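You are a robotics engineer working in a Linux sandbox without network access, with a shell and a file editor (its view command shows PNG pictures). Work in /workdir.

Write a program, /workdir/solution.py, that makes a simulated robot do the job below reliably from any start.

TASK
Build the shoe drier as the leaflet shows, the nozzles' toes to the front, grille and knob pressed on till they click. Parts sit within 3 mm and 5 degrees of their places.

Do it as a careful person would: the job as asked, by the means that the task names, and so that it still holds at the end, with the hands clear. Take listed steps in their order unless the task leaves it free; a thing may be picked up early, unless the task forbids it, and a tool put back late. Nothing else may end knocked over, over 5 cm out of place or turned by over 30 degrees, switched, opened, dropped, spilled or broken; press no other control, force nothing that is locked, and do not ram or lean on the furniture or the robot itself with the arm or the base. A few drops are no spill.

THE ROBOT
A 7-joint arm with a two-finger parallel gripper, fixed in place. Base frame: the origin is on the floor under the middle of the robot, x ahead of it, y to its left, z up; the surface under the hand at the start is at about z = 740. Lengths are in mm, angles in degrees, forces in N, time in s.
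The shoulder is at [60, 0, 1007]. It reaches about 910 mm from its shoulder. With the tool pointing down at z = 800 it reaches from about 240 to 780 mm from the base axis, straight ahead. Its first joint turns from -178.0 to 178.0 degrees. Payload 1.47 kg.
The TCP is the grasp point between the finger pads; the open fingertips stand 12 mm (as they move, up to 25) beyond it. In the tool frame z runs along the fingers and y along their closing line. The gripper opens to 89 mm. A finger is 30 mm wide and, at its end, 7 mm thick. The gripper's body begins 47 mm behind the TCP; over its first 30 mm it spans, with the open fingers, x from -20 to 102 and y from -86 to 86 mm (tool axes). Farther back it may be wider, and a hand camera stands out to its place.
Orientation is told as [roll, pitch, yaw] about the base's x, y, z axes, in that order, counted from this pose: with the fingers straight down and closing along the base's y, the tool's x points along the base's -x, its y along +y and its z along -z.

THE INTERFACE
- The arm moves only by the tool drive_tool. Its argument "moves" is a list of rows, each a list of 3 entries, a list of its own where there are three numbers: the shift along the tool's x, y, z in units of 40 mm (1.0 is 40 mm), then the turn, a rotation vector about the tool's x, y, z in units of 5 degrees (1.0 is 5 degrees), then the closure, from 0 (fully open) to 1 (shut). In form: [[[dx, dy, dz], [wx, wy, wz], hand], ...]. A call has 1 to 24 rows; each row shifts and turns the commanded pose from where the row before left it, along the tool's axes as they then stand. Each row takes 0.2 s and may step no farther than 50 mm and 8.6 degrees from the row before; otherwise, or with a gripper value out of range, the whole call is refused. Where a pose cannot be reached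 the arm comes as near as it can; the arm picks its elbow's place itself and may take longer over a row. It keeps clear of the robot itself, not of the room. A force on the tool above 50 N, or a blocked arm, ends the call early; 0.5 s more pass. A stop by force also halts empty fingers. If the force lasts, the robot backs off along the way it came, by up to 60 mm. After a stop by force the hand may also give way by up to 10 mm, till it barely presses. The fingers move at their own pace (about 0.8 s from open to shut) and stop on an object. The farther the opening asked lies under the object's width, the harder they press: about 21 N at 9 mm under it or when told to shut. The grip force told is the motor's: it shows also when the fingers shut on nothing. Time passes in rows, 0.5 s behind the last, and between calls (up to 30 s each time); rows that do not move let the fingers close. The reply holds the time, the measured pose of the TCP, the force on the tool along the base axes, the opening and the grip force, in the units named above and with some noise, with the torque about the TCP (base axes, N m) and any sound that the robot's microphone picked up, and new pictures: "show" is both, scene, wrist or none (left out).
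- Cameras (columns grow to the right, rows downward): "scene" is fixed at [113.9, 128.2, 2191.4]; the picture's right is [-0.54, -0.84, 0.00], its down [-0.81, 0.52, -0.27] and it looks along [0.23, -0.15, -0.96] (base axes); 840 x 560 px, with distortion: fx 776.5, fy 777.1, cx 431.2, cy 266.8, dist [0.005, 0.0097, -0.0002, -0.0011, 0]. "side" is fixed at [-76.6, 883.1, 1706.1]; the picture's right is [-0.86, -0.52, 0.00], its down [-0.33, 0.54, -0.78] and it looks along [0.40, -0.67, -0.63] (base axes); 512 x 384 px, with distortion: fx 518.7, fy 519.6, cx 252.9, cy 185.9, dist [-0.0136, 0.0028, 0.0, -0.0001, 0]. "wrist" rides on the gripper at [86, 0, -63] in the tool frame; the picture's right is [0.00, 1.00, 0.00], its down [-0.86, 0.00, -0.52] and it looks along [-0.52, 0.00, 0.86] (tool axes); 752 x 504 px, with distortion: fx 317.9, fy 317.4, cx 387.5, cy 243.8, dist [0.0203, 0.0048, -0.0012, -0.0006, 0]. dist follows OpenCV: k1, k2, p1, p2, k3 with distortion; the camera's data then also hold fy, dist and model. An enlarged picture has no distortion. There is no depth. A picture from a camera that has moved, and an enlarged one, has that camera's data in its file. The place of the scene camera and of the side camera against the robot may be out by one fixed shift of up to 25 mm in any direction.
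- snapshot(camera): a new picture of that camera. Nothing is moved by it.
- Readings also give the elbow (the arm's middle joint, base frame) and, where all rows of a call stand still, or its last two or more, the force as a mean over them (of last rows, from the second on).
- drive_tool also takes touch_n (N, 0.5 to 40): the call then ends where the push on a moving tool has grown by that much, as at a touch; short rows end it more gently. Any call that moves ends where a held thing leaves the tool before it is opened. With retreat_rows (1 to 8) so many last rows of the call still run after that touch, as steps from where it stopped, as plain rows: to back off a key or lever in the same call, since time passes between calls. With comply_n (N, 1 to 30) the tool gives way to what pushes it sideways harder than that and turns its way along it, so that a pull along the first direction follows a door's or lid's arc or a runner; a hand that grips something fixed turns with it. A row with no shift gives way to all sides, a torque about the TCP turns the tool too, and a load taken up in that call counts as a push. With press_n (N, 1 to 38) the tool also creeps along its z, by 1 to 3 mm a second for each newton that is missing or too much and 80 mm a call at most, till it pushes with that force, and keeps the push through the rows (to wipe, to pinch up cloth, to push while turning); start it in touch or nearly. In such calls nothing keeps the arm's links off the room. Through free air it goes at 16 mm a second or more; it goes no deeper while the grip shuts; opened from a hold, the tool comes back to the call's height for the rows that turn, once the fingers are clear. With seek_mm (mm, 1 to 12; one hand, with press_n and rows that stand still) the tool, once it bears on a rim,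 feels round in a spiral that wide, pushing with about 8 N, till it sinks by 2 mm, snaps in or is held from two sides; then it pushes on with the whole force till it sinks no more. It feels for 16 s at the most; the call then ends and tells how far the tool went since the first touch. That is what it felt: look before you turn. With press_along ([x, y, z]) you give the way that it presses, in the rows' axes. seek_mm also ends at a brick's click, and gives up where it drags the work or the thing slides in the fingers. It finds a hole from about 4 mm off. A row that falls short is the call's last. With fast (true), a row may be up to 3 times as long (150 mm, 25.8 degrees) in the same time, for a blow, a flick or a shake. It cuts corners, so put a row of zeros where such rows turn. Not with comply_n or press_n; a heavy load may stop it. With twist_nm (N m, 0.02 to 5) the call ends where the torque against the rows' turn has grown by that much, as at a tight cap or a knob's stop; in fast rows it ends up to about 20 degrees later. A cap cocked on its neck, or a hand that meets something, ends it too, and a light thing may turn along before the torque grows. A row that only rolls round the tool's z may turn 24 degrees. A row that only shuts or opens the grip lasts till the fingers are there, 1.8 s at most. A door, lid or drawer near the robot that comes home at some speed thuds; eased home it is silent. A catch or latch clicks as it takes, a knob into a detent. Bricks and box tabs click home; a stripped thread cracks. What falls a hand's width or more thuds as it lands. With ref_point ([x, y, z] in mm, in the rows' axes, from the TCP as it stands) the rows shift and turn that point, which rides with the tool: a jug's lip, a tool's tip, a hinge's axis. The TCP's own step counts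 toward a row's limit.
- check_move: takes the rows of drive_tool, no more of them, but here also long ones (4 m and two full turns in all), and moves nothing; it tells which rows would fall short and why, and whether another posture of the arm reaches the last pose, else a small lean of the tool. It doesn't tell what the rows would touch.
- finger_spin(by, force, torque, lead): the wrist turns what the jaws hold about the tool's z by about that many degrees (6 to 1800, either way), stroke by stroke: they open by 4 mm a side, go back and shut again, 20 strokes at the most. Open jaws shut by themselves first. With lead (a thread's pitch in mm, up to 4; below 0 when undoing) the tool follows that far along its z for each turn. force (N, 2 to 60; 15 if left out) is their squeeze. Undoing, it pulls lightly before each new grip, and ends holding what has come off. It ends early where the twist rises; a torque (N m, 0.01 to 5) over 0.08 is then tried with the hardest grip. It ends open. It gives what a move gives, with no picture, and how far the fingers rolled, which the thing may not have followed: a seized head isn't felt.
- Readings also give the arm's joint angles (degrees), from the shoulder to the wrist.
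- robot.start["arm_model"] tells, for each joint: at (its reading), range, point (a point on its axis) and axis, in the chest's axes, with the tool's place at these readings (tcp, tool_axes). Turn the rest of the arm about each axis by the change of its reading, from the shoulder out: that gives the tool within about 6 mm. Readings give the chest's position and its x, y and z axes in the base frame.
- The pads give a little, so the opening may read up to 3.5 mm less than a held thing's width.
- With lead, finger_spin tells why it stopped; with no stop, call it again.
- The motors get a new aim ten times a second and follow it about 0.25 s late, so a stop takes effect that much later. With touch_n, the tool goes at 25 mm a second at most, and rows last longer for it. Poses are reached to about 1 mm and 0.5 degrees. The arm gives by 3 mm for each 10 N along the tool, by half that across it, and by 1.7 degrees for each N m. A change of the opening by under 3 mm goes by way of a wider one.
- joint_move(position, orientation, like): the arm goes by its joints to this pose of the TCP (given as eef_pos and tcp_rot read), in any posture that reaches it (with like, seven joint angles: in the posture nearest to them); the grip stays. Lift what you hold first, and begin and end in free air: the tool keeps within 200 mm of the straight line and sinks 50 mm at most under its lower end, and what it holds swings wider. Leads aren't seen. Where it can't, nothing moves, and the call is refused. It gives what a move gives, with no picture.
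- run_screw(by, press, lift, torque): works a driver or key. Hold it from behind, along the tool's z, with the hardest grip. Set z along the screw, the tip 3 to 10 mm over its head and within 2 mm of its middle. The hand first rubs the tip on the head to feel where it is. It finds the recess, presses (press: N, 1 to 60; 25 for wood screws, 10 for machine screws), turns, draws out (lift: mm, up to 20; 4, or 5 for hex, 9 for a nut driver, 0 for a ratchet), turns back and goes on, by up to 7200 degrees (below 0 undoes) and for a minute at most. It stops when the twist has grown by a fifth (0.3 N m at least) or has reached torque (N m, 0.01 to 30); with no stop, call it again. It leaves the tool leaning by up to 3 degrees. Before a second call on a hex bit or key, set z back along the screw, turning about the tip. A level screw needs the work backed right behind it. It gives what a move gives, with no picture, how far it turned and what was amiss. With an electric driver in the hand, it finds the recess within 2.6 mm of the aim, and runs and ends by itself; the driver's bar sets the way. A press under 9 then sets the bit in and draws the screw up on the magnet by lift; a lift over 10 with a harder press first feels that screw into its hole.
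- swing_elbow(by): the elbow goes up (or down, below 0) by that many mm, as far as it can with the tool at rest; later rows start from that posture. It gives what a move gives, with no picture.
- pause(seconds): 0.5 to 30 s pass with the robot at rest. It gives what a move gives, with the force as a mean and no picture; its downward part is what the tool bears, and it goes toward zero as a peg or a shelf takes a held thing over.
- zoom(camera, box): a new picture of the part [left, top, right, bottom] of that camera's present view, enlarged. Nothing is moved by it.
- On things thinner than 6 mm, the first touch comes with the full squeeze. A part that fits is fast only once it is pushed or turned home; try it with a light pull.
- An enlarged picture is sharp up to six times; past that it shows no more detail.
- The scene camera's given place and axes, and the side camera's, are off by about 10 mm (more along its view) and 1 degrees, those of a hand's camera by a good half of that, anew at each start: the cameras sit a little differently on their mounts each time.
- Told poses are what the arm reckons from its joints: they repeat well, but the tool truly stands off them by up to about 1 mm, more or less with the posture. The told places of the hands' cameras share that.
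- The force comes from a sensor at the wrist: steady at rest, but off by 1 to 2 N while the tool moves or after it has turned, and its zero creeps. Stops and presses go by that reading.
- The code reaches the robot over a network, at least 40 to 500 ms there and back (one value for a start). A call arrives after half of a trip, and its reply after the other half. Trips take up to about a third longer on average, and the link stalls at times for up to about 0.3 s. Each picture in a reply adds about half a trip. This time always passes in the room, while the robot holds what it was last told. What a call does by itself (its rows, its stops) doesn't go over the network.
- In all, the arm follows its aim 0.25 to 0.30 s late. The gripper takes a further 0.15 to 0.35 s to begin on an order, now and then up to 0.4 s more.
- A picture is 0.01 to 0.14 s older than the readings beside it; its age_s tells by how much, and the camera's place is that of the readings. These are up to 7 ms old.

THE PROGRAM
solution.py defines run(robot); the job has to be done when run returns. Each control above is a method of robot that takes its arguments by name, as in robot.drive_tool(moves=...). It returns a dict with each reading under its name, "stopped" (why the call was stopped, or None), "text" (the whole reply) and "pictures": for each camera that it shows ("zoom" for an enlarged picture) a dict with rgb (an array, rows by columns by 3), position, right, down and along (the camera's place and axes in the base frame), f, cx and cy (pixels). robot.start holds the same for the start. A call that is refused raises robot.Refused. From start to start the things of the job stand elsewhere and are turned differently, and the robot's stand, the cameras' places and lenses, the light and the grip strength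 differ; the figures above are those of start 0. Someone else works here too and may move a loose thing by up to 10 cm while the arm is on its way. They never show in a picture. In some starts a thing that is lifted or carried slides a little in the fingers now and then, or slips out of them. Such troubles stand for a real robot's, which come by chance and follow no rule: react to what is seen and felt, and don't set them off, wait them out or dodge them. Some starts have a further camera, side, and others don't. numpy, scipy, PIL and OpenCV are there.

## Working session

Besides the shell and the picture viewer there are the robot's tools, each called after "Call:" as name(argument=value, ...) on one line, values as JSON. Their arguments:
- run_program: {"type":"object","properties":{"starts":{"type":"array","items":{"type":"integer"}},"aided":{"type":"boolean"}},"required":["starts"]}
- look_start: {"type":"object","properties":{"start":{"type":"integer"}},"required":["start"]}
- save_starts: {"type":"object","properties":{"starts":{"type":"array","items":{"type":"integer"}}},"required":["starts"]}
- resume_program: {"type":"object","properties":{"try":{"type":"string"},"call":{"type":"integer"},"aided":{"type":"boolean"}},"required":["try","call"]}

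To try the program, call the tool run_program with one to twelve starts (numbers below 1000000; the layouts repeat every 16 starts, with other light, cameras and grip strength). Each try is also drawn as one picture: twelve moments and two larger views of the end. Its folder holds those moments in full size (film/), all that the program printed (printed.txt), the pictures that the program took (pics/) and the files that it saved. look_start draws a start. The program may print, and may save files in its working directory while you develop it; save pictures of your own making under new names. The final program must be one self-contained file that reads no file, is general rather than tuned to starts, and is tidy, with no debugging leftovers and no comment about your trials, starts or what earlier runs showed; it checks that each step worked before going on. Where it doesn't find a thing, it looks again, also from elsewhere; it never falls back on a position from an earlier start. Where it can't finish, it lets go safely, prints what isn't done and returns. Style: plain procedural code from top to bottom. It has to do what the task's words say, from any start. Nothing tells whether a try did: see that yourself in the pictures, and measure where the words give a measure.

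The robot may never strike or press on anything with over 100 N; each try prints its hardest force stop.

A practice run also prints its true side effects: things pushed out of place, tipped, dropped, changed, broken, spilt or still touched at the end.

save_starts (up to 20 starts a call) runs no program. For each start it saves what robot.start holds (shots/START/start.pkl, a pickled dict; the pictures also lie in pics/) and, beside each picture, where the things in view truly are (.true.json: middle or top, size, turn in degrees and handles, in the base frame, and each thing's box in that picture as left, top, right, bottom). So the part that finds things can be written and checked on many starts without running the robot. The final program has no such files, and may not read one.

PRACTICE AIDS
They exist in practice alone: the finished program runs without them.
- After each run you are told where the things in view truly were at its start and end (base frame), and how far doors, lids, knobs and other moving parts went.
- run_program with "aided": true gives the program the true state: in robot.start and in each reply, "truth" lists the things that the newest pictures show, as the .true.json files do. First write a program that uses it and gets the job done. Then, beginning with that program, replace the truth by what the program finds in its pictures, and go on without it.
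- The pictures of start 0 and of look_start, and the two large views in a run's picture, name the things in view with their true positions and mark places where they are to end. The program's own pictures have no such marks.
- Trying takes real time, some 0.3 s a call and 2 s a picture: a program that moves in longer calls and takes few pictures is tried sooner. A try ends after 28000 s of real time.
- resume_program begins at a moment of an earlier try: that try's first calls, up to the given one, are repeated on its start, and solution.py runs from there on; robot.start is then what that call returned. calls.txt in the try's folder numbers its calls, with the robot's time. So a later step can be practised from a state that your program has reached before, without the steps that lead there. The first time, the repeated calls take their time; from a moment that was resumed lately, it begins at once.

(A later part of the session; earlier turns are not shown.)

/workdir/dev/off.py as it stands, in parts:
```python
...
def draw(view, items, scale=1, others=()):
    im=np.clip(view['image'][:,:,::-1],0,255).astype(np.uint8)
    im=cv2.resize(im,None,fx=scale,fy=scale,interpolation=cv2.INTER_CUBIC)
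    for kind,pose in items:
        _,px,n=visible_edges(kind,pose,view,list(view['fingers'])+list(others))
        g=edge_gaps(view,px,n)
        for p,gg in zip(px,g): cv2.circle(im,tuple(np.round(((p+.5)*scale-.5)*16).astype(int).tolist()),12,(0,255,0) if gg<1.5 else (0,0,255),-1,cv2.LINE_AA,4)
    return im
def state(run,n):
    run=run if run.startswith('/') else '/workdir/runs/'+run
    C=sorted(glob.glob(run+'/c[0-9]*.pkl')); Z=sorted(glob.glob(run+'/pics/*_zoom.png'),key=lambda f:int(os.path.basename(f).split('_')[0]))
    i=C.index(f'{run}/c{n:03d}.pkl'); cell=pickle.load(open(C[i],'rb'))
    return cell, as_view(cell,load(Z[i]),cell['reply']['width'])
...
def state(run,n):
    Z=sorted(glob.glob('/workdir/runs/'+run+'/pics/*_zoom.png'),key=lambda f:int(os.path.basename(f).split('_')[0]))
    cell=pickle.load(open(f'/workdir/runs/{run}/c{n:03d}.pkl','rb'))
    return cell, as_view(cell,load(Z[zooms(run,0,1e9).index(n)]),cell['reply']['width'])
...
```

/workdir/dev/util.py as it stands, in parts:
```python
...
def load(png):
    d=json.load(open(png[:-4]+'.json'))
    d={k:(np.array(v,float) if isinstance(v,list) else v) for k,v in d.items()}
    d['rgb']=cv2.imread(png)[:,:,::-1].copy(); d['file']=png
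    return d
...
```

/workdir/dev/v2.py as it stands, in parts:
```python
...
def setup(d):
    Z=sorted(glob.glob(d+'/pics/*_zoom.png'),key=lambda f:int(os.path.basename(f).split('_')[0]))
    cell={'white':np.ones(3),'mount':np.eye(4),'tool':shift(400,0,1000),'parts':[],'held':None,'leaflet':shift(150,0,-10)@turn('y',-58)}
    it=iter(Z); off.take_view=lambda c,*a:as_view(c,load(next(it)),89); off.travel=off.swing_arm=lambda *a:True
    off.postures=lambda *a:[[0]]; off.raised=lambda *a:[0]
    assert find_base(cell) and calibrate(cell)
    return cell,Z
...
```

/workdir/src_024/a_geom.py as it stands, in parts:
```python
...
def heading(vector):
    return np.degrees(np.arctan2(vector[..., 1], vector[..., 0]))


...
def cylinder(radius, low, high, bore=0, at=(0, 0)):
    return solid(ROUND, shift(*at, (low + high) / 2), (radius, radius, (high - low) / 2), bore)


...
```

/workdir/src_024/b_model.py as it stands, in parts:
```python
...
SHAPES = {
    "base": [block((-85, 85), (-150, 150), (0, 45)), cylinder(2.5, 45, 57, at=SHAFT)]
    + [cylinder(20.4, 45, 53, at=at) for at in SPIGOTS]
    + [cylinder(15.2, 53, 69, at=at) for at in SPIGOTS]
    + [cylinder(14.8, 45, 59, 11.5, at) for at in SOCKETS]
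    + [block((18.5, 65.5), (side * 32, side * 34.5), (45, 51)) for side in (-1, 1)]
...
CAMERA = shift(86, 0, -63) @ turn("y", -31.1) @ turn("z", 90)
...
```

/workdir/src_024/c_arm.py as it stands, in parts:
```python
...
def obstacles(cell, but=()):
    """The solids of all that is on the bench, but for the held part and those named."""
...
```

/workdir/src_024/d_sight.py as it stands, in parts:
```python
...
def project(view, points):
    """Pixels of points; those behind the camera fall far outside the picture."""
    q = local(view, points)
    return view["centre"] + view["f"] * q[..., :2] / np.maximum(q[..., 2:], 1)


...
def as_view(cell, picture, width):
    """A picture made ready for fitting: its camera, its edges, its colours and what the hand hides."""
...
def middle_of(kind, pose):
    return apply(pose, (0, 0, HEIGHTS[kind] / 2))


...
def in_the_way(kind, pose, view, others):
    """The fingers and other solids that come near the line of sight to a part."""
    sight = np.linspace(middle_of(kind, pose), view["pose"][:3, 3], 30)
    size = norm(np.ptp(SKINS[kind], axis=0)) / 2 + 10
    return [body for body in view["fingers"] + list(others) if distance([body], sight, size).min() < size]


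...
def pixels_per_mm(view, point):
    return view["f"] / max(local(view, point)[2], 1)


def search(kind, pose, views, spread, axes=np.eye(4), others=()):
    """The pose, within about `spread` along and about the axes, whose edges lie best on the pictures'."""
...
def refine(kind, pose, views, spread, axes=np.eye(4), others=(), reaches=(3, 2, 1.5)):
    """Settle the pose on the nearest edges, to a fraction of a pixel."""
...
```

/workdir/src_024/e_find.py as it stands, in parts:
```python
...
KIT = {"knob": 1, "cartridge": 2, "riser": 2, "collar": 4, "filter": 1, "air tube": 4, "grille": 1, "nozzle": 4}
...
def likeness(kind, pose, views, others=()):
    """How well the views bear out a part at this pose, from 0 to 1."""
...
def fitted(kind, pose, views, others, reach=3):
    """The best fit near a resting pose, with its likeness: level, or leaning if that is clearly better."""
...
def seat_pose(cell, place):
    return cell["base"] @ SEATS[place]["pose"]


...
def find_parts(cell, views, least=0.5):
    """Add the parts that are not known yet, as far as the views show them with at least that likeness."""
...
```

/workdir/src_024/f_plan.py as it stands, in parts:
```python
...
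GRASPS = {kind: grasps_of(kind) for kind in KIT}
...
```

Call:
run_program(starts=[7051,7010,7026])

```text
start 7051: the program ran to its end; ended at 945 s after 591 calls; force stops 0; side effects: none; picture: runs/036_start7051/film.png
truly, at the start (base frame, mm): drip collar middle [448.0, 487.0, 748.0], turned -22.0 degrees; air tube middle [438.0, 344.0, 792.0], turned -174.0 degrees; nozzle middle [400.0, -175.0, 784.0], turned -90.0 degrees; drip collar middle [353.0, 384.0, 758.0], turned -54.0 degrees; air tube middle [359.0, 530.0, 757.0], turned 176.0 degrees; nozzle middle [400.0, -285.0, 784.0], turned -90.0 degrees; drip collar middle [351.0, 241.0, 758.0], turned -102.0 degrees; air tube middle [554.0, 339.0, 792.0], turned -180.0 degrees; riser tube middle [399.0, -100.0, 782.0], turned -159.0 degrees; nozzle middle [498.0, -180.0, 783.0], turned 129.0 degrees; drip collar middle [623.0, 390.0, 758.0], turned -158.0 degrees; air tube middle [545.0, 522.0, 758.0], turned 177.0 degrees; riser tube middle [660.0, -334.0, 782.0], turned 145.0 degrees; nozzle middle [515.0, -285.0, 784.0], turned -90.0 degrees; charcoal cartridge middle [315.0, -18.0, 762.0], turned -49.0 degrees; charcoal cartridge middle [711.0, -201.0, 762.0], turned 86.0 degrees
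truly, at the end (base frame, mm): drip collar middle [507.0, -61.0, 803.0], turned -172.0 degrees; air tube middle [506.0, 160.0, 845.0], turned 155.0 degrees; nozzle middle [495.0, 159.0, 906.0], turned -89.0 degrees; drip collar middle [598.0, -60.0, 803.0], turned -129.0 degrees; air tube middle [597.0, 160.0, 845.0], turned 46.0 degrees; nozzle middle [585.0, 159.0, 956.0], turned -90.0 degrees; drip collar middle [507.0, 160.0, 803.0], turned -57.0 degrees; air tube middle [507.0, -60.0, 845.0], turned 135.0 degrees; riser tube middle [598.0, -59.0, 905.0], turned -144.0 degrees; nozzle middle [586.0, -59.0, 956.0], turned -91.0 degrees; drip collar middle [597.0, 160.0, 803.0], turned -147.0 degrees; air tube middle [598.0, -59.0, 845.0], turned 135.0 degrees; riser tube middle [597.0, 159.0, 905.0], turned -170.0 degrees; nozzle middle [495.0, -60.0, 906.0], turned -90.0 degrees; charcoal cartridge middle [516.0, 4.0, 817.0], turned -49.0 degrees; charcoal cartridge middle [515.0, 97.0, 817.0], turned 116.0 degrees
The shoe drier is built.

start 7010: the program ran to its end; ended at 985 s after 627 calls; force stops 0; side effects: none; picture: runs/036_start7010/film.png
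truly, at the start (base frame, mm): drip collar middle [474.0, 485.0, 758.0], turned -168.0 degrees; air tube middle [735.0, 315.0, 792.0], turned -158.0 degrees; nozzle middle [479.0, -113.0, 783.0], turned 152.0 degrees; drip collar middle [622.0, 550.0, 748.0], turned -143.0 degrees; air tube middle [552.0, 296.0, 792.0], turned 80.0 degrees; nozzle middle [500.0, -235.0, 784.0], turned -90.0 degrees; drip collar middle [725.0, 480.0, 758.0], turned -115.0 degrees; air tube middle [655.0, 296.0, 792.0], turned -91.0 degrees; riser tube middle [722.0, -149.0, 782.0], turned -21.0 degrees; nozzle middle [572.0, -143.0, 769.0], turned 153.0 degrees; drip collar middle [553.0, 392.0, 758.0], turned 160.0 degrees; air tube middle [429.0, 359.0, 792.0], turned 158.0 degrees; riser tube middle [458.0, -303.0, 782.0], turned -57.0 degrees; nozzle middle [615.0, -235.0, 784.0], turned -90.0 degrees; charcoal cartridge middle [769.0, 89.0, 772.0], turned -95.0 degrees; charcoal cartridge middle [454.0, 0.0, 772.0], turned -33.0 degrees
truly, at the end (base frame, mm): drip collar middle [698.0, 210.0, 803.0], turned 162.0 degrees; air tube middle [608.0, -10.0, 845.0], turned 171.0 degrees; nozzle middle [685.0, 211.0, 956.0], turned -91.0 degrees; drip collar middle [608.0, 210.0, 803.0], turned 112.0 degrees; air tube middle [697.0, -10.0, 845.0], turned 50.0 degrees; nozzle middle [596.0, -9.0, 906.0], turned -91.0 degrees; drip collar middle [607.0, -10.0, 803.0], turned -54.0 degrees; air tube middle [607.0, 210.0, 845.0], turned -136.0 degrees; riser tube middle [697.0, 210.0, 905.0], turned 9.0 degrees; nozzle middle [685.0, -9.0, 956.0], turned -90.0 degrees; drip collar middle [698.0, -10.0, 803.0], turned 100.0 degrees; air tube middle [697.0, 210.0, 845.0], turned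 128.0 degrees; riser tube middle [697.0, -10.0, 905.0], turned -28.0 degrees; nozzle middle [596.0, 210.0, 906.0], turned -90.0 degrees; charcoal cartridge middle [616.0, 55.0, 817.0], turned -95.0 degrees; charcoal cartridge middle [616.0, 147.0, 817.0], turned -18.0 degrees
The shoe drier is built.

start 7026: the program ran to its end; ended at 1209 s after 670 calls; force stops 0; side effects: none; picture: runs/036_start7026/film.png
truly, at the start (base frame, mm): drip collar middle [474.0, 485.0, 758.0], turned -168.0 degrees; air tube middle [735.0, 315.0, 792.0], turned -158.0 degrees; nozzle middle [479.0, -113.0, 783.0], turned 152.0 degrees; drip collar middle [622.0, 550.0, 748.0], turned -143.0 degrees; air tube middle [552.0, 296.0, 792.0], turned 80.0 degrees; nozzle middle [500.0, -235.0, 784.0], turned -90.0 degrees; drip collar middle [725.0, 480.0, 758.0], turned -115.0 degrees; air tube middle [655.0, 296.0, 792.0], turned -91.0 degrees; riser tube middle [722.0, -149.0, 782.0], turned -21.0 degrees; nozzle middle [572.0, -143.0, 769.0], turned 153.0 degrees; drip collar middle [553.0, 392.0, 758.0], turned 160.0 degrees; air tube middle [429.0, 359.0, 792.0], turned 158.0 degrees; riser tube middle [458.0, -303.0, 782.0], turned -57.0 degrees; nozzle middle [615.0, -235.0, 784.0], turned -90.0 degrees; charcoal cartridge middle [769.0, 89.0, 772.0], turned -95.0 degrees; charcoal cartridge middle [454.0, 0.0, 772.0], turned -33.0 degrees
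truly, at the end (base frame, mm): drip collar middle [697.0, 211.0, 803.0], turned 163.0 degrees; air tube middle [607.0, -10.0, 845.0], turned 172.0 degrees; nozzle middle [686.0, 210.0, 956.0], turned -90.0 degrees; drip collar middle [607.0, 211.0, 803.0], turned 45.0 degrees; air tube middle [697.0, -10.0, 845.0], turned 50.0 degrees; nozzle middle [595.0, -10.0, 906.0], turned -90.0 degrees; drip collar middle [607.0, -10.0, 803.0], turned 20.0 degrees; air tube middle [608.0, 210.0, 845.0], turned -137.0 degrees; riser tube middle [697.0, 210.0, 905.0], turned 10.0 degrees; nozzle middle [686.0, -10.0, 956.0], turned -91.0 degrees; drip collar middle [698.0, -10.0, 803.0], turned 100.0 degrees; air tube middle [697.0, 210.0, 845.0], turned 128.0 degrees; riser tube middle [698.0, -10.0, 905.0], turned -16.0 degrees; nozzle middle [596.0, 211.0, 906.0], turned -90.0 degrees; charcoal cartridge middle [615.0, 55.0, 817.0], turned -95.0 degrees; charcoal cartridge middle [615.0, 146.0, 817.0], turned -18.0 degrees
The shoe drier is built.
```

```bash
cd /workdir && cp dev/final_034.py solution.py && awk '$1>=135 && $1<=600' runs/036_start7051/log.txt | cut -c1-170 | head -130
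```

```text
135  211.0 SOUND [heard: snap]
135  211.0 pressed [ 0.62 -0.34  0.13] [0.00 0.20 1.00] True
138  215.4 see grille 1.00 [-0.39  0.34  0.  ] 0.00 s015.jpg
138  215.4 LEFT 1 0.52 0.05
138  215.4 PLAN 2 cartridge [ 711.04 -199.49  740.66] 0.00 0.00 21.00 0
142  222.2 end cartridge 1.00 0.94 1.00 1.05 s016.jpg
142  222.2 marks cartridge 1.00 same
150  232.9 see cartridge 0.94 [ 0.36 -0.17  0.  ] 0.00 s017.jpg
154  240.0 closed 21.60 21.00 [ 0.11 -0.5  -0.03] [-0.3  0.3 -0.1] [0.00 -0.40 -0.50] 27.60
156  242.0 grip cartridge [0.84 0.83 0.81] [ 0.18 -0.31  0.09] [-0.38  0.68  0.61] s018.jpg
161  250.2 grip cartridge [0.37 0.35 0.87] [-0.22 -0.41 18.74] [0.74 0.22 0.71] s019.jpg
163  252.3 grip cartridge [0.91 0.89 0.87] [-0.12 -0.04  0.02] [-0.1  -0.33 -0.07] s020.jpg
164  252.3 seat base 1.00 159 [ 0.63  0.94 -0.29] [-0.12 -0.06  0.07] s021.jpg
166  259.4 lowered [-0.36  0.62 -0.42] [-0.10 -0.40 0.50] True
169  262.8 see cartridge 0.94 [-0.65  0.44  0.  ] 0.02 s022.jpg
169  262.8 LEFT 2 0.78 0.02
169  262.8 PLAN 3 cartridge [315.64 -19.45 740.66] 0.00 0.00 21.00 0
173  269.9 end cartridge 1.00 0.94 1.00 1.16 s023.jpg
173  269.9 marks cartridge 1.00 same
181  280.4 see cartridge 0.93 [-0.76  1.57  0.  ] 0.00 s024.jpg
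185  287.6 closed 22.00 21.00 [ 0.   -0.47  0.03] [ 0.4 -0.1 -0. ] [0.20 0.20 0.30] 28.10
187  289.8 grip cartridge [0.91 0.87 0.85] [ 0.39 -0.44  0.43] [-0.14  0.68  0.79] s025.jpg
191  295.7 grip cartridge [0.81 0.79 0.77] [-0.06 -0.22  0.18] [ 0.24  0.25 -0.21] s026.jpg
192  295.7 seat base 0.99 157 [ 0.04  0.79 -0.09] [-0.09  0.05  0.02] s027.jpg
194  303.2 lowered [-0.04  0.01 -0.18] [0.30 0.20 5.10] False
197  307.1 see cartridge 0.95 [0.06 0.06 0.  ] 0.01 s028.jpg
197  307.1 LEFT 3 0.08 0.01
197  307.1 PLAN 4 knob [383.87  30.69 750.66] 1.29 0.00 30.00 0
201  314.0 end knob 0.77 1.00 1.00 0.98 s029.jpg
201  314.0 marks knob 0.00 same
209  324.6 see knob 0.97 [0.85 1.65 0.  ] 0.00 s030.jpg
213  332.0 closed 29.50 30.00 [-0.01 -0.34 -0.7 ] [ 0.1  0.2 -0.2] [0.10 -0.20 -0.20] 27.90
215  333.9 grip knob [0.90 0.86 0.85] [-0.   -0.78  0.19] [-0.08 -0.7  -0.21] s031.jpg
219  339.7 grip knob [0.87 0.83 0.81] [-0.2  -0.03  0.03] [ 0.48 -0.85  0.57] s032.jpg
220  339.7 seat base 0.96 54 [-0.57  1.15 -0.12] [-0.06  0.09  0.14] s033.jpg
222  346.4 SOUND [heard: snap]
222  346.4 lowered [-0.55  1.33  0.24] [-0.20 0.60 0.70] True
225  349.8 see knob 0.99 [-0.74  0.76  0.  ] 0.00 s034.jpg
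225  349.8 LEFT 4 1.06 0.00
225  349.8 PLAN 5 collar [622.53 391.25 750.66] 1.40 0.00 54.00 0
233  363.7 see collar 0.98 [ 0.06  0.2  -0.  ] 0.00 s035.jpg
237  371.1 closed 53.60 54.00 [-0.4  -0.7   0.69] [0.1 0.1 0. ] [0.30 -0.10 0.10] 27.80
239  373.1 grip collar [0.95 0.93 0.90] [-0.2  -0.66  0.2 ] [ 0.15 -0.33  0.47] s036.jpg
243  378.1 grip collar [0.96 0.94 0.92] [-0.12  0.03  0.12] [-0.   -0.15 -0.49] s037.jpg
244  378.1 seat base 0.97 37 [ 0.19  0.36 -0.46] [-0.21  0.07  0.16] s038.jpg
246  386.6 lowered [ 0.21  0.17 -0.57] [-0.90 -0.40 3.10] False
249  389.8 see collar 0.98 [ 0.59  0.15 -0.  ] 0.00 s039.jpg
249  389.8 LEFT 5 0.60 0.00
249  389.8 PLAN 6 collar [352.68 384.07 750.66] 1.45 0.00 54.00 0
257  401.5 see collar 0.98 [-0.26  1.16 -0.  ] 0.00 s040.jpg
261  408.8 closed 53.60 54.00 [ 0.08 -0.32  0.04] [ 0.4 -0.1 -0.1] [0.10 0.20 -0.10] 27.90
263  410.9 grip collar [0.97 0.95 0.92] [-0.11 -0.67  0.36] [ 0.36 -0.43 -0.08] s041.jpg
268  417.1 grip collar [0.98 0.96 0.94] [ 0.01 -0.06  0.01] [-0.08 -0.03  0.15] s042.jpg
269  417.1 seat base 0.93 40 [ 0.4  -0.25  0.71] [-0.15 -0.08  0.17] s043.jpg
271  425.7 lowered [ 0.71 -0.13 -0.59] [-0.50 0.00 0.50] True
274  429.1 see collar 1.00 [ 0.49 -0.55 -0.  ] 0.00 s044.jpg
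274  429.1 LEFT 6 0.73 0.00
274  429.1 PLAN 7 collar [351.19 240.67 750.66] 1.58 0.00 54.00 0
283  443.5 see collar 0.98 [-0.09  1.46 -0.  ] 0.00 s045.jpg
287  450.7 closed 54.00 54.00 [0.37 0.12 0.63] [ 0.3 -0.2 -0.1] [-0.20 -0.10 0.10] 27.60
289  452.7 grip collar [0.98 0.96 0.93] [-0.25 -0.7   0.16] [ 0.27 -0.2  -0.68] s046.jpg
293  458.0 grip collar [0.96 0.94 0.92] [-0.14  0.04  0.14] [-0.04 -0.12  0.47] s047.jpg
294  458.0 seat base 0.95 85 [0.11 0.91 0.1 ] [-0.2   0.02  0.09] s048.jpg
296  466.5 lowered [ 0.35  0.19 -0.41] [-1.00 -0.40 3.50] False
299  469.7 see collar 1.00 [ 0.72  0.13 -0.  ] 0.01 s049.jpg
299  469.7 LEFT 7 0.73 0.01
299  469.7 PLAN 8 collar [447.19 487.38 740.66] 2.45 0.00 54.00 0
307  482.3 see collar 0.97 [-0.31  0.74 -0.  ] 0.00 s050.jpg
311  489.5 closed 53.30 54.00 [ 0.63 -0.08  0.3 ] [-0.3 -0.4 -0.5] [-0.30 0.20 0.30] 27.60
313  491.5 grip collar [0.97 0.95 0.92] [-0.17 -0.58  0.18] [-0.22 -0.02  0.54] s051.jpg
318  498.8 grip collar [0.97 0.95 0.92] [-0.2  -0.    0.23] [-0.07 -0.28 -0.33] s052.jpg
319  498.8 seat base 0.99 82 [-0.05  0.02 -0.06] [-0.    0.09  0.14] s053.jpg
321  507.4 lowered [ 1.13  0.61 -0.45] [0.10 0.20 0.40] True
324  510.8 see collar 0.99 [ 0.23 -0.48 -0.  ] 0.00 s054.jpg
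324  510.8 LEFT 8 0.53 0.00
324  510.8 PLAN 9 air tube [360.96 572.28 758.66] 5.80 55.00 36.00 0
334  531.5 see air tube 0.98 [-1.12  1.39 -0.  ] 0.04 s055.jpg
338  538.5 closed 36.00 36.00 [ 0.16  0.75 -0.26] [-0.14  0.15 -0.03] [0.00 0.20 0.40] 28.20
340  540.7 grip air tube [0.82 0.96 0.93] [0.38 0.72 1.87] [-0.64 -0.69  0.84] s056.jpg
346  551.0 grip air tube [0.99 0.96 0.93] [ 0.1  -0.19  0.02] [-0.11  0.38 -0.23] s057.jpg
347  551.0 seat base 1.00 92 [ 0.4   0.44 -0.53] [-0.03 -0.14  0.14] s058.jpg
349  558.4 lowered [-0.06 -0.03 -0.03] [-0.60 -0.70 5.50] False
352  562.7 see air tube 1.00 [ 0.27 -0.24 -0.  ] 0.00 s059.jpg
352  562.7 LEFT 9 0.36 0.00
352  562.7 PLAN 10 air tube [546.19 564.67 758.66] 6.86 55.00 36.00 0
361  578.2 see air tube 0.97 [-0.22  0.74  0.  ] 0.06 s060.jpg
365  585.6 closed 34.90 36.00 [-0.56  0.32  0.32] [-0.03 -0.21  0.33] [-0.20 0.30 0.30] 26.70
367  587.8 grip air tube [0.96 0.95 0.92] [-0.29 -1.06  1.03] [ 0.1  -0.96 -0.18] s061.jpg
372  596.4 grip air tube [0.97 0.96 0.93] [ 0.12 -0.15  0.05] [-0.07  0.39 -0.23] s062.jpg
373  596.4 seat base 1.00 75 [-1.1   0.41 -0.16] [ 0.27 -0.01  0.11] s063.jpg
375  604.0 lowered [-0.04  0.13  0.01] [-0.30 -0.30 0.60] True
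378  607.2 see air tube 0.99 [ 0.64  1.05 -0.  ] 0.03 s064.jpg
378  607.2 LEFT 10 1.22 0.03
378  607.2 PLAN 11 air tube [437.69 344.41 750.66] 0.00 0.00 36.00 0
387  620.3 see air tube 0.85 [-0.03  0.88 -0.  ] 0.00 s065.jpg
391  628.0 closed 35.60 36.00 [-0.03  0.39 -0.29] [-0.2  0.   0.1] [0.00 -0.30 0.50] 27.70
393  630.0 grip air tube [0.87 0.87 0.84] [-0.23 -0.21  0.53] [-0.4  -0.07  0.55] s066.jpg
397  634.6 grip air tube [0.94 0.92 0.89] [ 0.07 -0.05  0.02] [0.03 0.04 0.19] s067.jpg
398  634.6 seat base 0.97 116 [0.39 0.48 0.16] [-0.07  0.01  0.15] s068.jpg
400  642.4 lowered [ 0.22  0.59 -0.25] [0.20 -0.10 0.60] True
403  645.7 see air tube 0.98 [-0.64  0.4  -0.  ] 0.00 s069.jpg
403  645.7 LEFT 11 0.75 0.00
403  645.7 PLAN 12 air tube [553.94 340.13 750.66] 0.01 0.00 36.00 0
411  656.1 see air tube 0.91 [-0.29  0.51 -0.  ] 0.00 s070.jpg
415  663.3 closed 36.00 36.00 [0.15 0.31 0.29] [-0.1  0.   0.1] [-0.10 -0.20 0.30] 28.30
417  665.5 grip air tube [0.90 0.87 0.84] [-0.34  0.38 -0.09] [-1.   -0.11 -1.02] s071.jpg
421  672.8 grip air tube [0.91 0.89 0.86] [ 0.05 -0.16  0.05] [0.16 0.06 0.78] s072.jpg
422  672.8 seat base 0.88 92 [-0.32  0.53 -0.22] [-0.   -0.04  0.1 ] s073.jpg
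424  680.2 lowered [ 0.13  0.55 -0.14] [-0.70 -0.80 5.00] False
427  684.0 see air tube 0.94 [-0.23  0.42 -0.  ] 0.00 s074.jpg
427  684.0 LEFT 12 0.48 0.00
427  684.0 PLAN 13 riser [ 660.75 -332.7   750.66] 0.00 0.00 36.00 0
435  696.1 see riser 0.99 [ 0.06 -0.32 -0.  ] 0.00 s075.jpg
439  703.6 closed 35.60 36.00 [ 0.32  0.35 -1.25] [-0.4 -0.1  0.1] [0.10 0.20 -0.20] 27.70
441  705.5 grip riser [0.93 0.90 0.88] [ 0.09 -0.69  0.27] [-0.02  0.04 -0.13] s076.jpg
445  710.6 grip riser [0.96 0.94 0.91] [ 0.16  0.1  -0.08] [-0.12  0.05  0.72] s077.jpg
446  710.6 seat air tube 0.86 125 [ 0.16  0.34 -0.57] [-0.06 -0.13  0.  ] s078.jpg
448  717.6 lowered [ 0.49 -0.01  0.27] [-1.40 -0.10 4.60] False
451  721.6 see riser 0.92 [-0.09 -0.4   0.  ] 0.01 s079.jpg
451  721.6 LEFT 13 0.41 0.01
451  721.6 PLAN 14 riser [ 399.34 -100.31  750.66] 0.00 0.00 36.00 0
460  735.3 see riser 0.99 [ 0.43  0.97 -0.  ] 0.00 s080.jpg
464  742.3 closed 35.60 36.00 [-0.66 -0.66  0.68] [0.2 0.1 0. ] [0.10 0.30 0.50] 28.00
466  744.5 grip riser [0.91 0.89 0.87] [ 0.07 -0.89  0.2 ] [ 0.29  0.04 -0.03] s081.jpg
470  749.6 grip riser [0.93 0.92 0.89] [-0.02  0.1   0.01] [-0.12  0.01 -0.18] s082.jpg
471  749.6 seat air tube 0.91 150 [0.47 0.72 0.14] [-0.01  0.02 -0.  ] s083.jpg
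473  756.6 lowered [-0.37  0.41 -0.32] [-1.00 0.00 3.20] False
476  760.0 see riser 0.99 [-0.43  0.59 -0.  ] 0.00 s084.jpg
476  760.0 LEFT 14 0.72 0.00
476  760.0 PLAN 15 nozzle [ 412.41 -175.98  750.66] 0.08 0.00 36 0
```

```bash
cd /workdir/dev && python - <<'E'
import glob,os,json,cv2,numpy as np
d='/workdir/runs/035_start7051'
Z=sorted(glob.glob(d+'/pics/*_zoom.png'),key=lambda f:int(os.path.basename(f).split('_')[0]))
calls=[l.split() for l in open(d+'/calls.txt') if l.split()[0].isdigit()]; zi=[c[0] for c in calls if c[-1]=='zoom']
J=[json.load(open(f[:-4]+'.json')) for f in Z]; f0=min(j['f'] for j in J)
ims=[]
for f,j,c in zip(Z,J,zi):
    n=int(os.path.basename(f).split('_')[0])
    if 160<n<640 and (j['f']>f0*1.02 or j['position'][2]<960):
        im=cv2.resize(cv2.imread(f),(250,168),interpolation=cv2.INTER_AREA); cv2.putText(im,f'{n} c{c}',(4,16),0,.5,(0,255,255),2); ims.append(im)
print(len(ims))
while len(ims)%6: ims.append(ims[0]*0)
cv2.imwrite('o1.png',np.vstack([np.hstack(ims[i:i+6]) for i in range(0,len(ims),6)]))
E
```

```text
62
```

View /workdir/dev/o1.png

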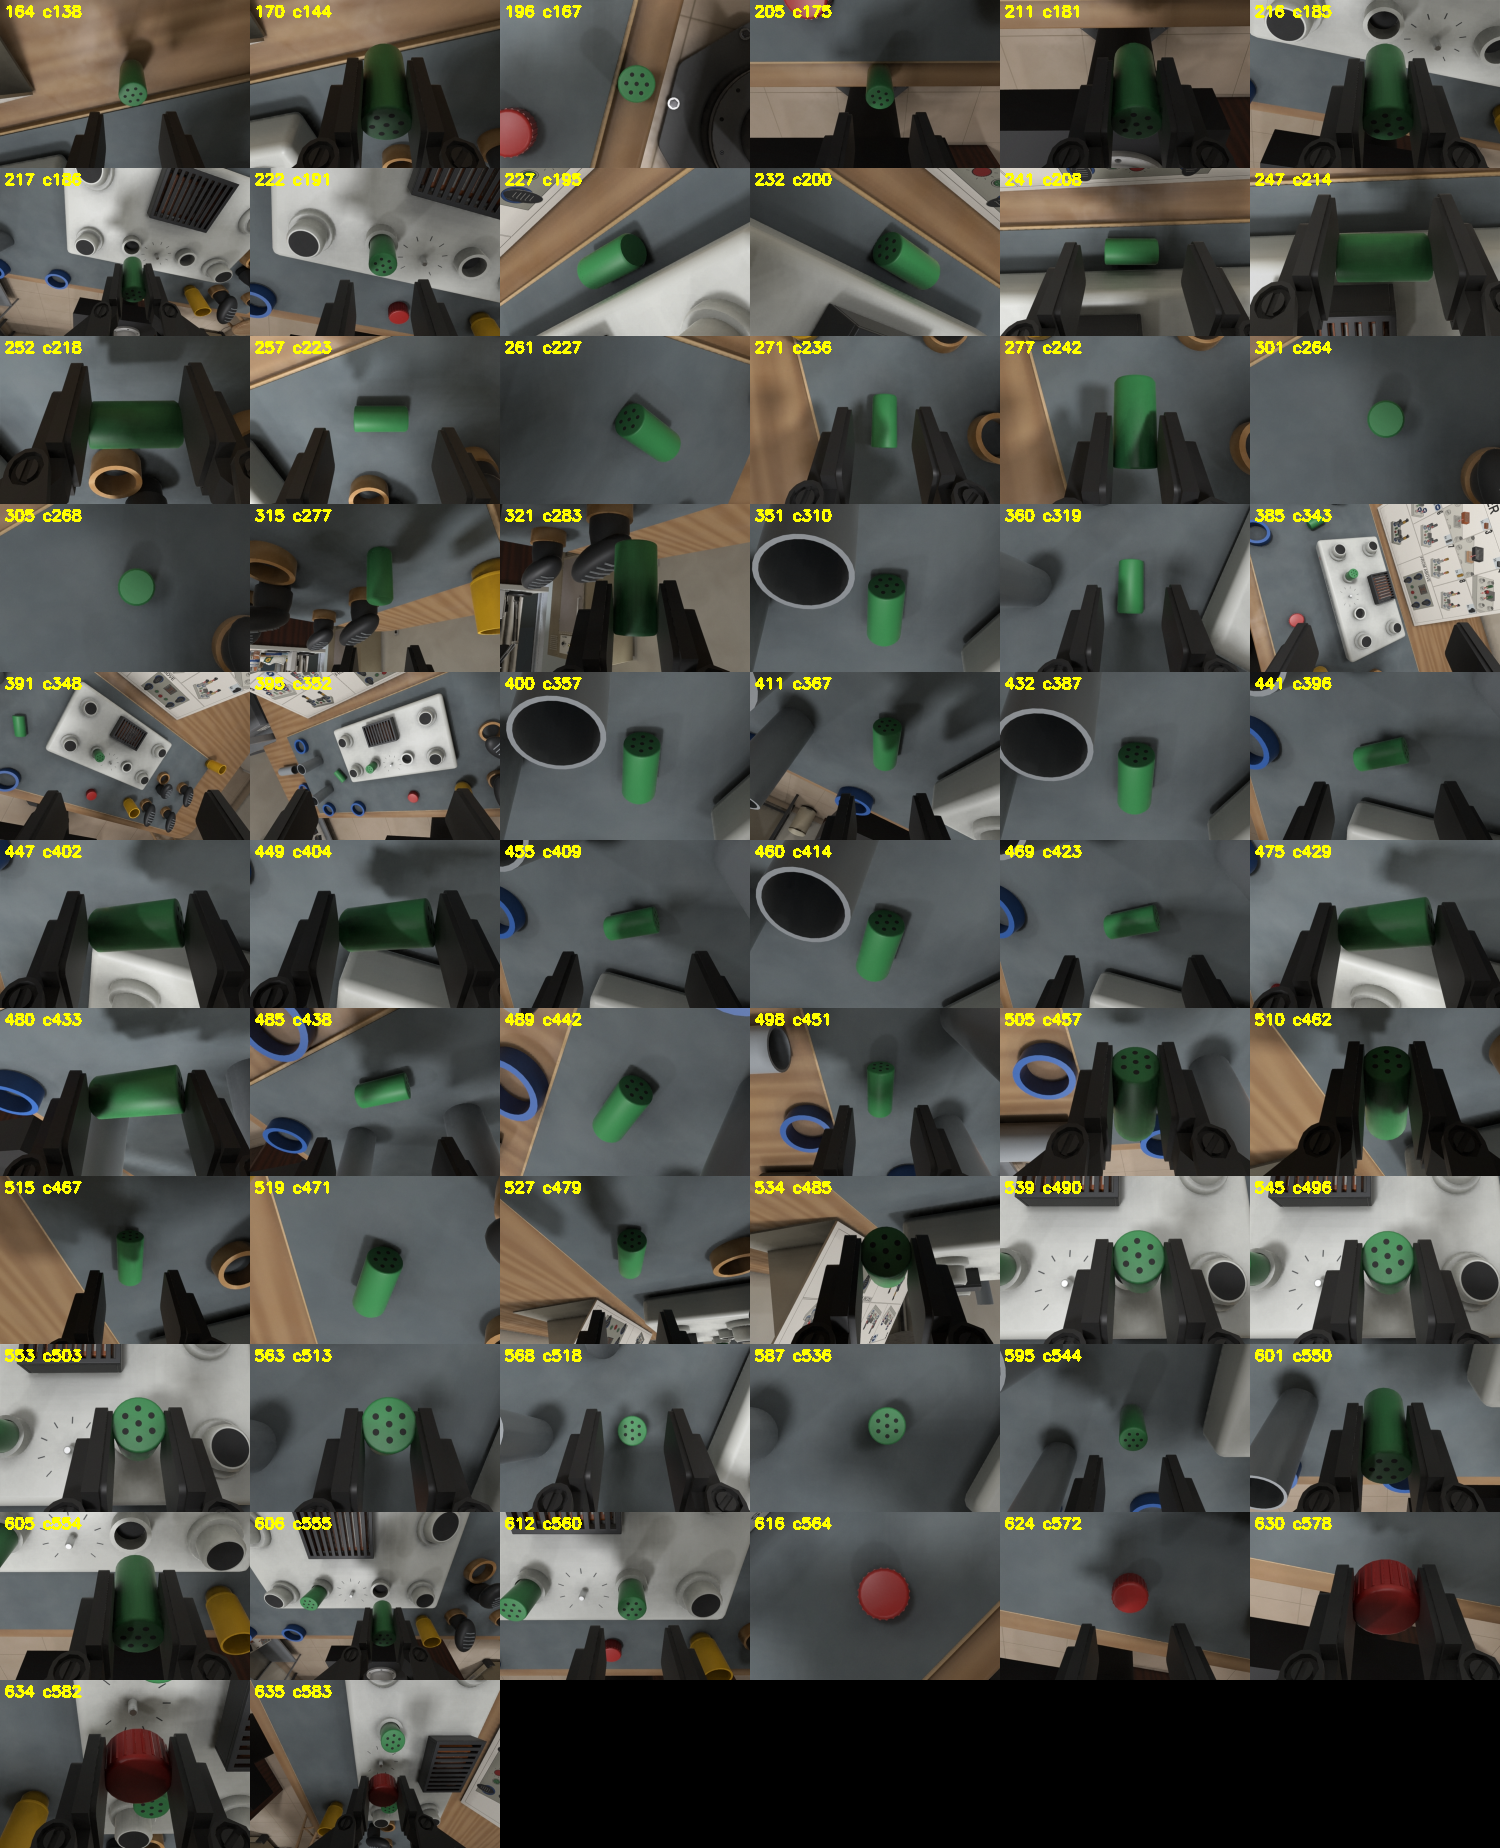

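```bash
cd /workdir/dev && cat > v3.py <<'E'
import glob,os,json,cv2,sys,numpy as np
d='/workdir/runs/'+sys.argv[1]
Z=sorted(glob.glob(d+'/pics/*_zoom.png'),key=lambda f:int(os.path.basename(f).split('_')[0]))
calls=[l.split() for l in open(d+'/calls.txt') if l.split()[0].isdigit()]; zi=[c[0] for c in calls if c[-1]=='zoom']
J=[json.load(open(f[:-4]+'.json')) for f in Z]; f0=min(j['f'] for j in J)
ims=[]
for f,j,c in zip(Z,J,zi):
    n=int(os.path.basename(f).split('_')[0])
    if int(sys.argv[2])<=n<=int(sys.argv[3]) and (j['f']>f0*1.02 or j['position'][2]<1060):
        im=cv2.resize(cv2.imread(f),(250,168),interpolation=cv2.INTER_AREA); cv2.putText(im,f'{n} c{c}',(4,16),0,.5,(0,255,255),2); ims.append(im)
while len(ims)%6: ims.append(ims[0]*0)
cv2.imwrite('o1.png',np.vstack([np.hstack(ims[i:i+6]) for i in range(0,len(ims),6)]))
E
python v3.py 035_start7026 620 740
cat > /workdir/solution.py <<'E'
def run(robot):
    print(robot.start["text"])
    robot.snapshot(camera="wrist")
E
```

```text
(no output)
```

Call:
resume_program(try="035_start7051", call=323)

```text
start 7051: the program ran to its end; ended at 513 s after 1 calls; force stops 0; side effects: airer cell1 is still touched; picture: runs/037_start7051/film.png
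truly, at the start (base frame, mm): drip collar middle [448.0, 487.0, 748.0], turned -22.0 degrees; air tube middle [438.0, 344.0, 792.0], turned -174.0 degrees; nozzle middle [400.0, -175.0, 784.0], turned -90.0 degrees; drip collar middle [353.0, 384.0, 758.0], turned -54.0 degrees; air tube middle [359.0, 530.0, 757.0], turned 176.0 degrees; nozzle middle [400.0, -285.0, 784.0], turned -90.0 degrees; drip collar middle [351.0, 241.0, 758.0], turned -102.0 degrees; air tube middle [554.0, 339.0, 792.0], turned -180.0 degrees; riser tube middle [399.0, -100.0, 782.0], turned -159.0 degrees; nozzle middle [498.0, -180.0, 783.0], turned 129.0 degrees; drip collar middle [623.0, 390.0, 758.0], turned -158.0 degrees; air tube middle [545.0, 522.0, 758.0], turned 177.0 degrees; riser tube middle [660.0, -334.0, 782.0], turned 145.0 degrees; nozzle middle [515.0, -285.0, 784.0], turned -90.0 degrees; charcoal cartridge middle [315.0, -18.0, 762.0], turned -49.0 degrees; charcoal cartridge middle [711.0, -201.0, 762.0], turned 86.0 degrees
truly, at the end (base frame, mm): drip collar middle [448.0, 487.0, 748.0], turned -22.0 degrees; air tube middle [438.0, 344.0, 792.0], turned -174.0 degrees; nozzle middle [400.0, -175.0, 784.0], turned -90.0 degrees; drip collar middle [353.0, 384.0, 758.0], turned -54.0 degrees; air tube middle [359.0, 530.0, 757.0], turned 176.0 degrees; nozzle middle [400.0, -285.0, 784.0], turned -90.0 degrees; drip collar middle [351.0, 241.0, 758.0], turned -102.0 degrees; air tube middle [554.0, 339.0, 792.0], turned -180.0 degrees; riser tube middle [399.0, -100.0, 782.0], turned -159.0 degrees; nozzle middle [498.0, -180.0, 783.0], turned 129.0 degrees; drip collar middle [623.0, 390.0, 758.0], turned -158.0 degrees; air tube middle [545.0, 522.0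, 758.0], turned 177.0 degrees; riser tube middle [660.0, -334.0, 782.0], turned 145.0 degrees; nozzle middle [515.0, -285.0, 784.0], turned -90.0 degrees; charcoal cartridge middle [516.0, 96.0, 817.0], turned -33.0 degrees; charcoal cartridge middle [484.0, 265.0, 761.0], turned 117.0 degrees
time: 512.5
eef_pos: [450.5, 249.3, 789.0]
tcp_rot: [-1.0, 43.8, -152.3]
force: [-1.3, -1.3, 2.3]
mean force: [-1.44, -1.36, 2.64]
torque: [0.04, -0.07, -0.03]
width: 7.9
gripper_force: 0.5
joint angles: [17.0, 24.2, 20.9, 156.9, 15.5, -45.1, -10.8]
elbow: [212.0, 66.1, 1254.1]
joints allow a turn about the tool's z of: [280.0, -290.0]
chest position: [-0.2, 0.1, 1007.2]
chest axes: [[1.0, 0.0, 0.0001], [0.0, 1.0, 0.0], [-0.0001, 0.0, 1.0]]
```

```bash
cd /workdir && cp dev/final_034.py solution.py && ls runs/037_start7051/pics
```

```text
366_wrist.json
366_wrist.png
```

View /workdir/dev/o1.png

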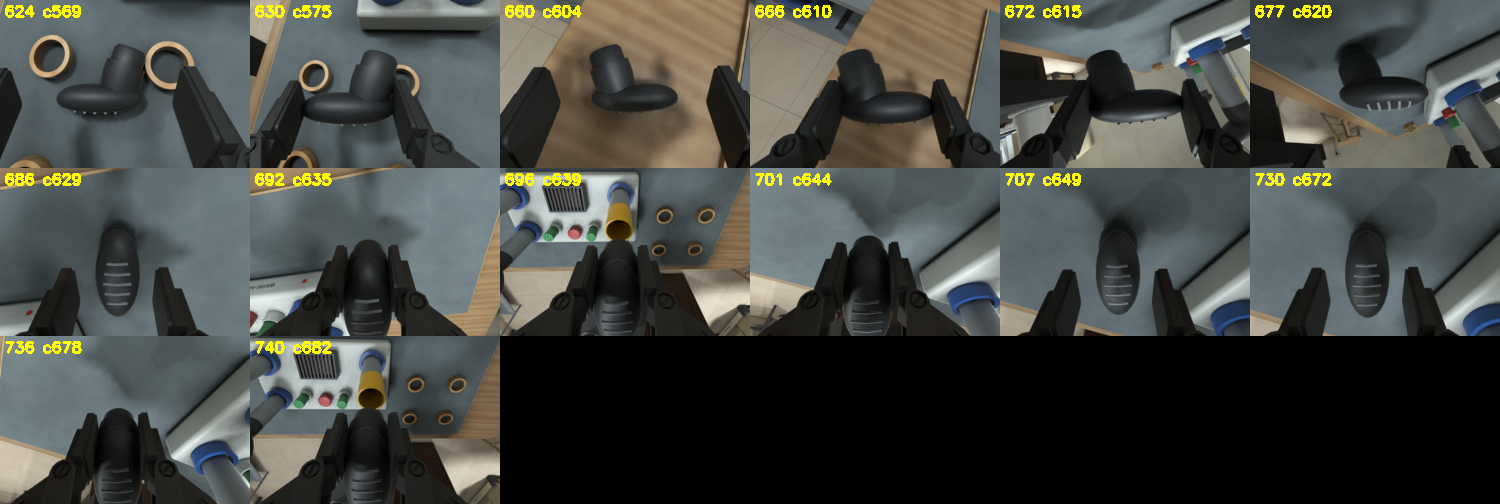

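```bash
cd /workdir/dev && cat > v4.py <<'E'
import sys; sys.argv=sys.argv[:1]
from v2 import *
np.set_printoptions(precision=1,suppress=True)
cell,Z=setup('/workdir/runs/035_start7051'); N=[int(os.path.basename(f).split('_')[0]) for f in Z]
print([n for n in N if 325<n<450])
V=lambda n,w=89: as_view(cell,load(Z[N.index(n)]),w)
def show(t,s,p): print(t,f'{s:.2f}',middle_of('cartridge',p),'lean %.1f'%np.degrees(np.arcsin(p[2,2])),'head %.0f'%heading(p[:3,2]))
for k in KIT: KIT[k]=0
KIT['cartridge']=2
ims=[]
for first,close_ in ((321,360),(360,411),(411,441)):
    i=N.index(first); views=[V(n) for n in N[i+1:i+4]]
    cell['parts']=[{'kind':'cartridge','pose':seat_pose(cell,2),'place':2}]; find_parts(cell,views); p=cell['parts'][1]['pose']
    show('round',likeness('cartridge',p,views),p)
    j=N.index(close_); vs=[V(close_,33),V(N[j-1])]
    s,q=fitted('cartridge',p,vs,[],2); show('close',s,q)
    for v in views+vs:
        c=project(v,middle_of('cartridge',p)); k=5/pixels_per_mm(v,p[:3,3]); im=draw(v,[('cartridge',p if any(v is w for w in views) else q)],k); c=(c*k).astype(int)
        ims.append(cv2.copyMakeBorder(im,150,150,150,150,0)[c[1]:c[1]+300,c[0]:c[0]+300])
cv2.imwrite('o1.png',np.vstack([np.hstack(ims[i:i+5]) for i in range(0,15,5)]))
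E
python v4.py
```

```text
[335, 341, 345, 351, 356, 360, 372, 376, 380, 385, 391, 395, 400, 405, 411, 417, 422, 426, 432, 437, 441, 447, 449]
round 0.77 [480.3 264.3 760.8] lean -0.0 head 29
close 0.71 [479.9 264.4 766.9] lean -1.3 head 28
round 0.76 [485.2 264.2 760.8] lean -0.0 head -151
close 0.80 [485.  264.7 760.8] lean -0.0 head -152
round 0.76 [484.9 263.9 760.8] lean 0.0 head -150
close 0.78 [485.5 264.4 760.8] lean 0.0 head -152
```

View /workdir/dev/o1.png

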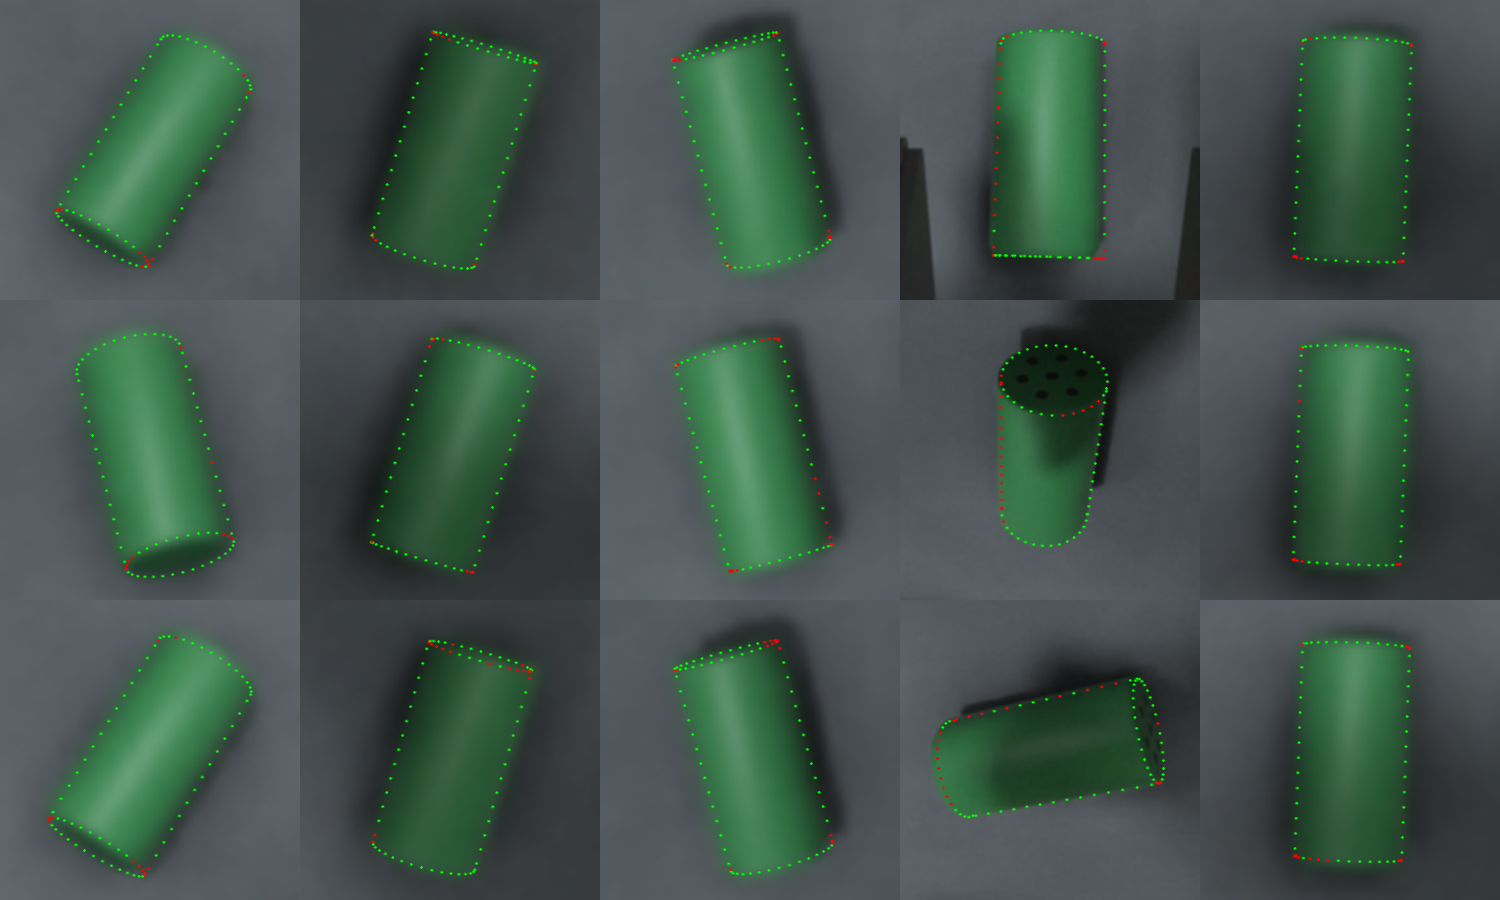

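```bash
cd /workdir/dev && sed -n 18,30p off.py && cat > v5.py <<'E'
import sys; sys.argv=sys.argv[:1]
from v2 import *
np.set_printoptions(precision=2,suppress=True)
cases=[]
for d in sorted(glob.glob('/workdir/runs/023_*')+glob.glob('/workdir/runs/036_*')):
    for l in open(d+'/log.txt'):
        w=l.split()
        if len(w)>3 and w[3]=='cartridge' and w[2] in ('see','grip'):
            cell,view=state(d,int(w[0]))[:2]
            if w[2]=='grip': p=view['told']@inv(CAMERA)@cell['grip']; o=obstacles(cell)
            else:
                part=min((q for q in cell['parts'] if q['kind']=='cartridge'),key=lambda q:norm(project(view,middle_of('cartridge',q['pose']))-(376,252))); p=part['pose']; o=obstacles(cell,[part])
            sp=(2,2,2*(w[2]=='grip'),0,0,0); o=in_the_way('cartridge',p,view,o)
            cases.append((w[2],view,search('cartridge',p,[view],sp,others=o),o,sp))
print(len(cases))
for r,lo,hi in ((10.7,1.4,43.7),(10.85,1.4,43.7),(11,1.4,43.7),(11.15,1.4,43.7),(11,1.4,44),(11,2,44),(11,2.6,44),(11,0.7,44)):
    SHAPES['cartridge']=[cylinder(r,lo,hi)]; R={'see':[],'grip':[]}; DZ=[]
    for t,view,p,o,sp in cases:
        q=refine('cartridge',p,[view],sp,others=o); R[t].append(likeness('cartridge',q,[view],o))
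        if t=='grip': DZ.append((inv(view['told']@inv(CAMERA))@q)[:3,3])
    print(r,lo,hi,{k:np.percentile(v,[5,25,50,75]) for k,v in R.items()},np.median(DZ,0))
print(inv(GRASPS['cartridge']['poses'][0])[:3,3])
E
timeout 570 python v5.py
```

```text
def state(run,n):
    run=run if run.startswith('/') else '/workdir/runs/'+run
    C=sorted(glob.glob(run+'/c[0-9]*.pkl')); Z=sorted(glob.glob(run+'/pics/*_zoom.png'),key=lambda f:int(os.path.basename(f).split('_')[0]))
    i=C.index(f'{run}/c{n:03d}.pkl'); cell=pickle.load(open(C[i],'rb'))
    return cell, as_view(cell,load(Z[i]),cell['reply']['width'])
def logged(run,word):
    return [(int(l.split()[0]),l) for l in open('/workdir/runs/'+run+'/log.txt') if word in l]
def zooms(run,a,b):
    return [n for n in sorted(int(os.path.basename(f)[1:-4]) for f in glob.glob('/workdir/runs/'+run+'/c[0-9]*.pkl')) if a<=n<=b]
def state(run,n):
    Z=sorted(glob.glob('/workdir/runs/'+run+'/pics/*_zoom.png'),key=lambda f:int(os.path.basename(f).split('_')[0]))
    cell=pickle.load(open(f'/workdir/runs/{run}/c{n:03d}.pkl','rb'))
    return cell, as_view(cell,load(Z[zooms(run,0,1e9).index(n)]),cell['reply']['width'])Traceback (most recent call last):
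  File "/workdir/dev/v5.py", line 9, in <module>
    cell,view=state(d,int(w[0]))[:2]
              ~~~~~^^^^^^^^^^^^^
  File "/workdir/dev/off.py", line 29, in state
    cell=pickle.load(open(f'/workdir/runs/{run}/c{n:03d}.pkl','rb'))
                     ~~~~^^^^^^^^^^^^^^^^^^^^^^^^^^^^^^^^^^^^^^^^^^
FileNotFoundError: [Errno 2] No such file or directory: '/workdir/runs//workdir/runs/023_start53/c137.pkl'
```

```bash
cd /workdir/dev && sed -i 's/state(d,int/state(os.path.basename(d),int/' v5.py && timeout 570 python v5.py
```

```text
124
10.7 1.4 43.7 {'see': array([0.83, 0.91, 0.94, 0.96]), 'grip': array([0.64, 0.85, 0.89, 0.93])} [-0.06 -0.13 44.81]
10.85 1.4 43.7 {'see': array([0.83, 0.92, 0.95, 0.97]), 'grip': array([0.64, 0.83, 0.89, 0.92])} [-0.44 -0.14 45.21]
11 1.4 43.7 {'see': array([0.81, 0.89, 0.92, 0.95]), 'grip': array([0.66, 0.82, 0.87, 0.92])} [-0.89 -0.16 45.54]
11.15 1.4 43.7 {'see': array([0.72, 0.82, 0.89, 0.92]), 'grip': array([0.66, 0.81, 0.86, 0.9 ])} [-1.37 -0.16 46.02]
11 1.4 44 {'see': array([0.76, 0.85, 0.89, 0.92]), 'grip': array([0.59, 0.77, 0.84, 0.9 ])} [-0.86 -0.15 45.75]
11 2 44 {'see': array([0.76, 0.85, 0.9 , 0.93]), 'grip': array([0.58, 0.78, 0.83, 0.89])} [-0.36 -0.14 45.46]
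11 2.6 44 {'see': array([0.75, 0.86, 0.9 , 0.94]), 'grip': array([0.63, 0.76, 0.82, 0.87])} [ 0.18 -0.12 45.24]
11 0.7 44 {'see': array([0.75, 0.85, 0.89, 0.92]), 'grip': array([0.58, 0.77, 0.85, 0.9 ])} [-1.39 -0.15 46.17]
[-0.    0.   44.28]
```

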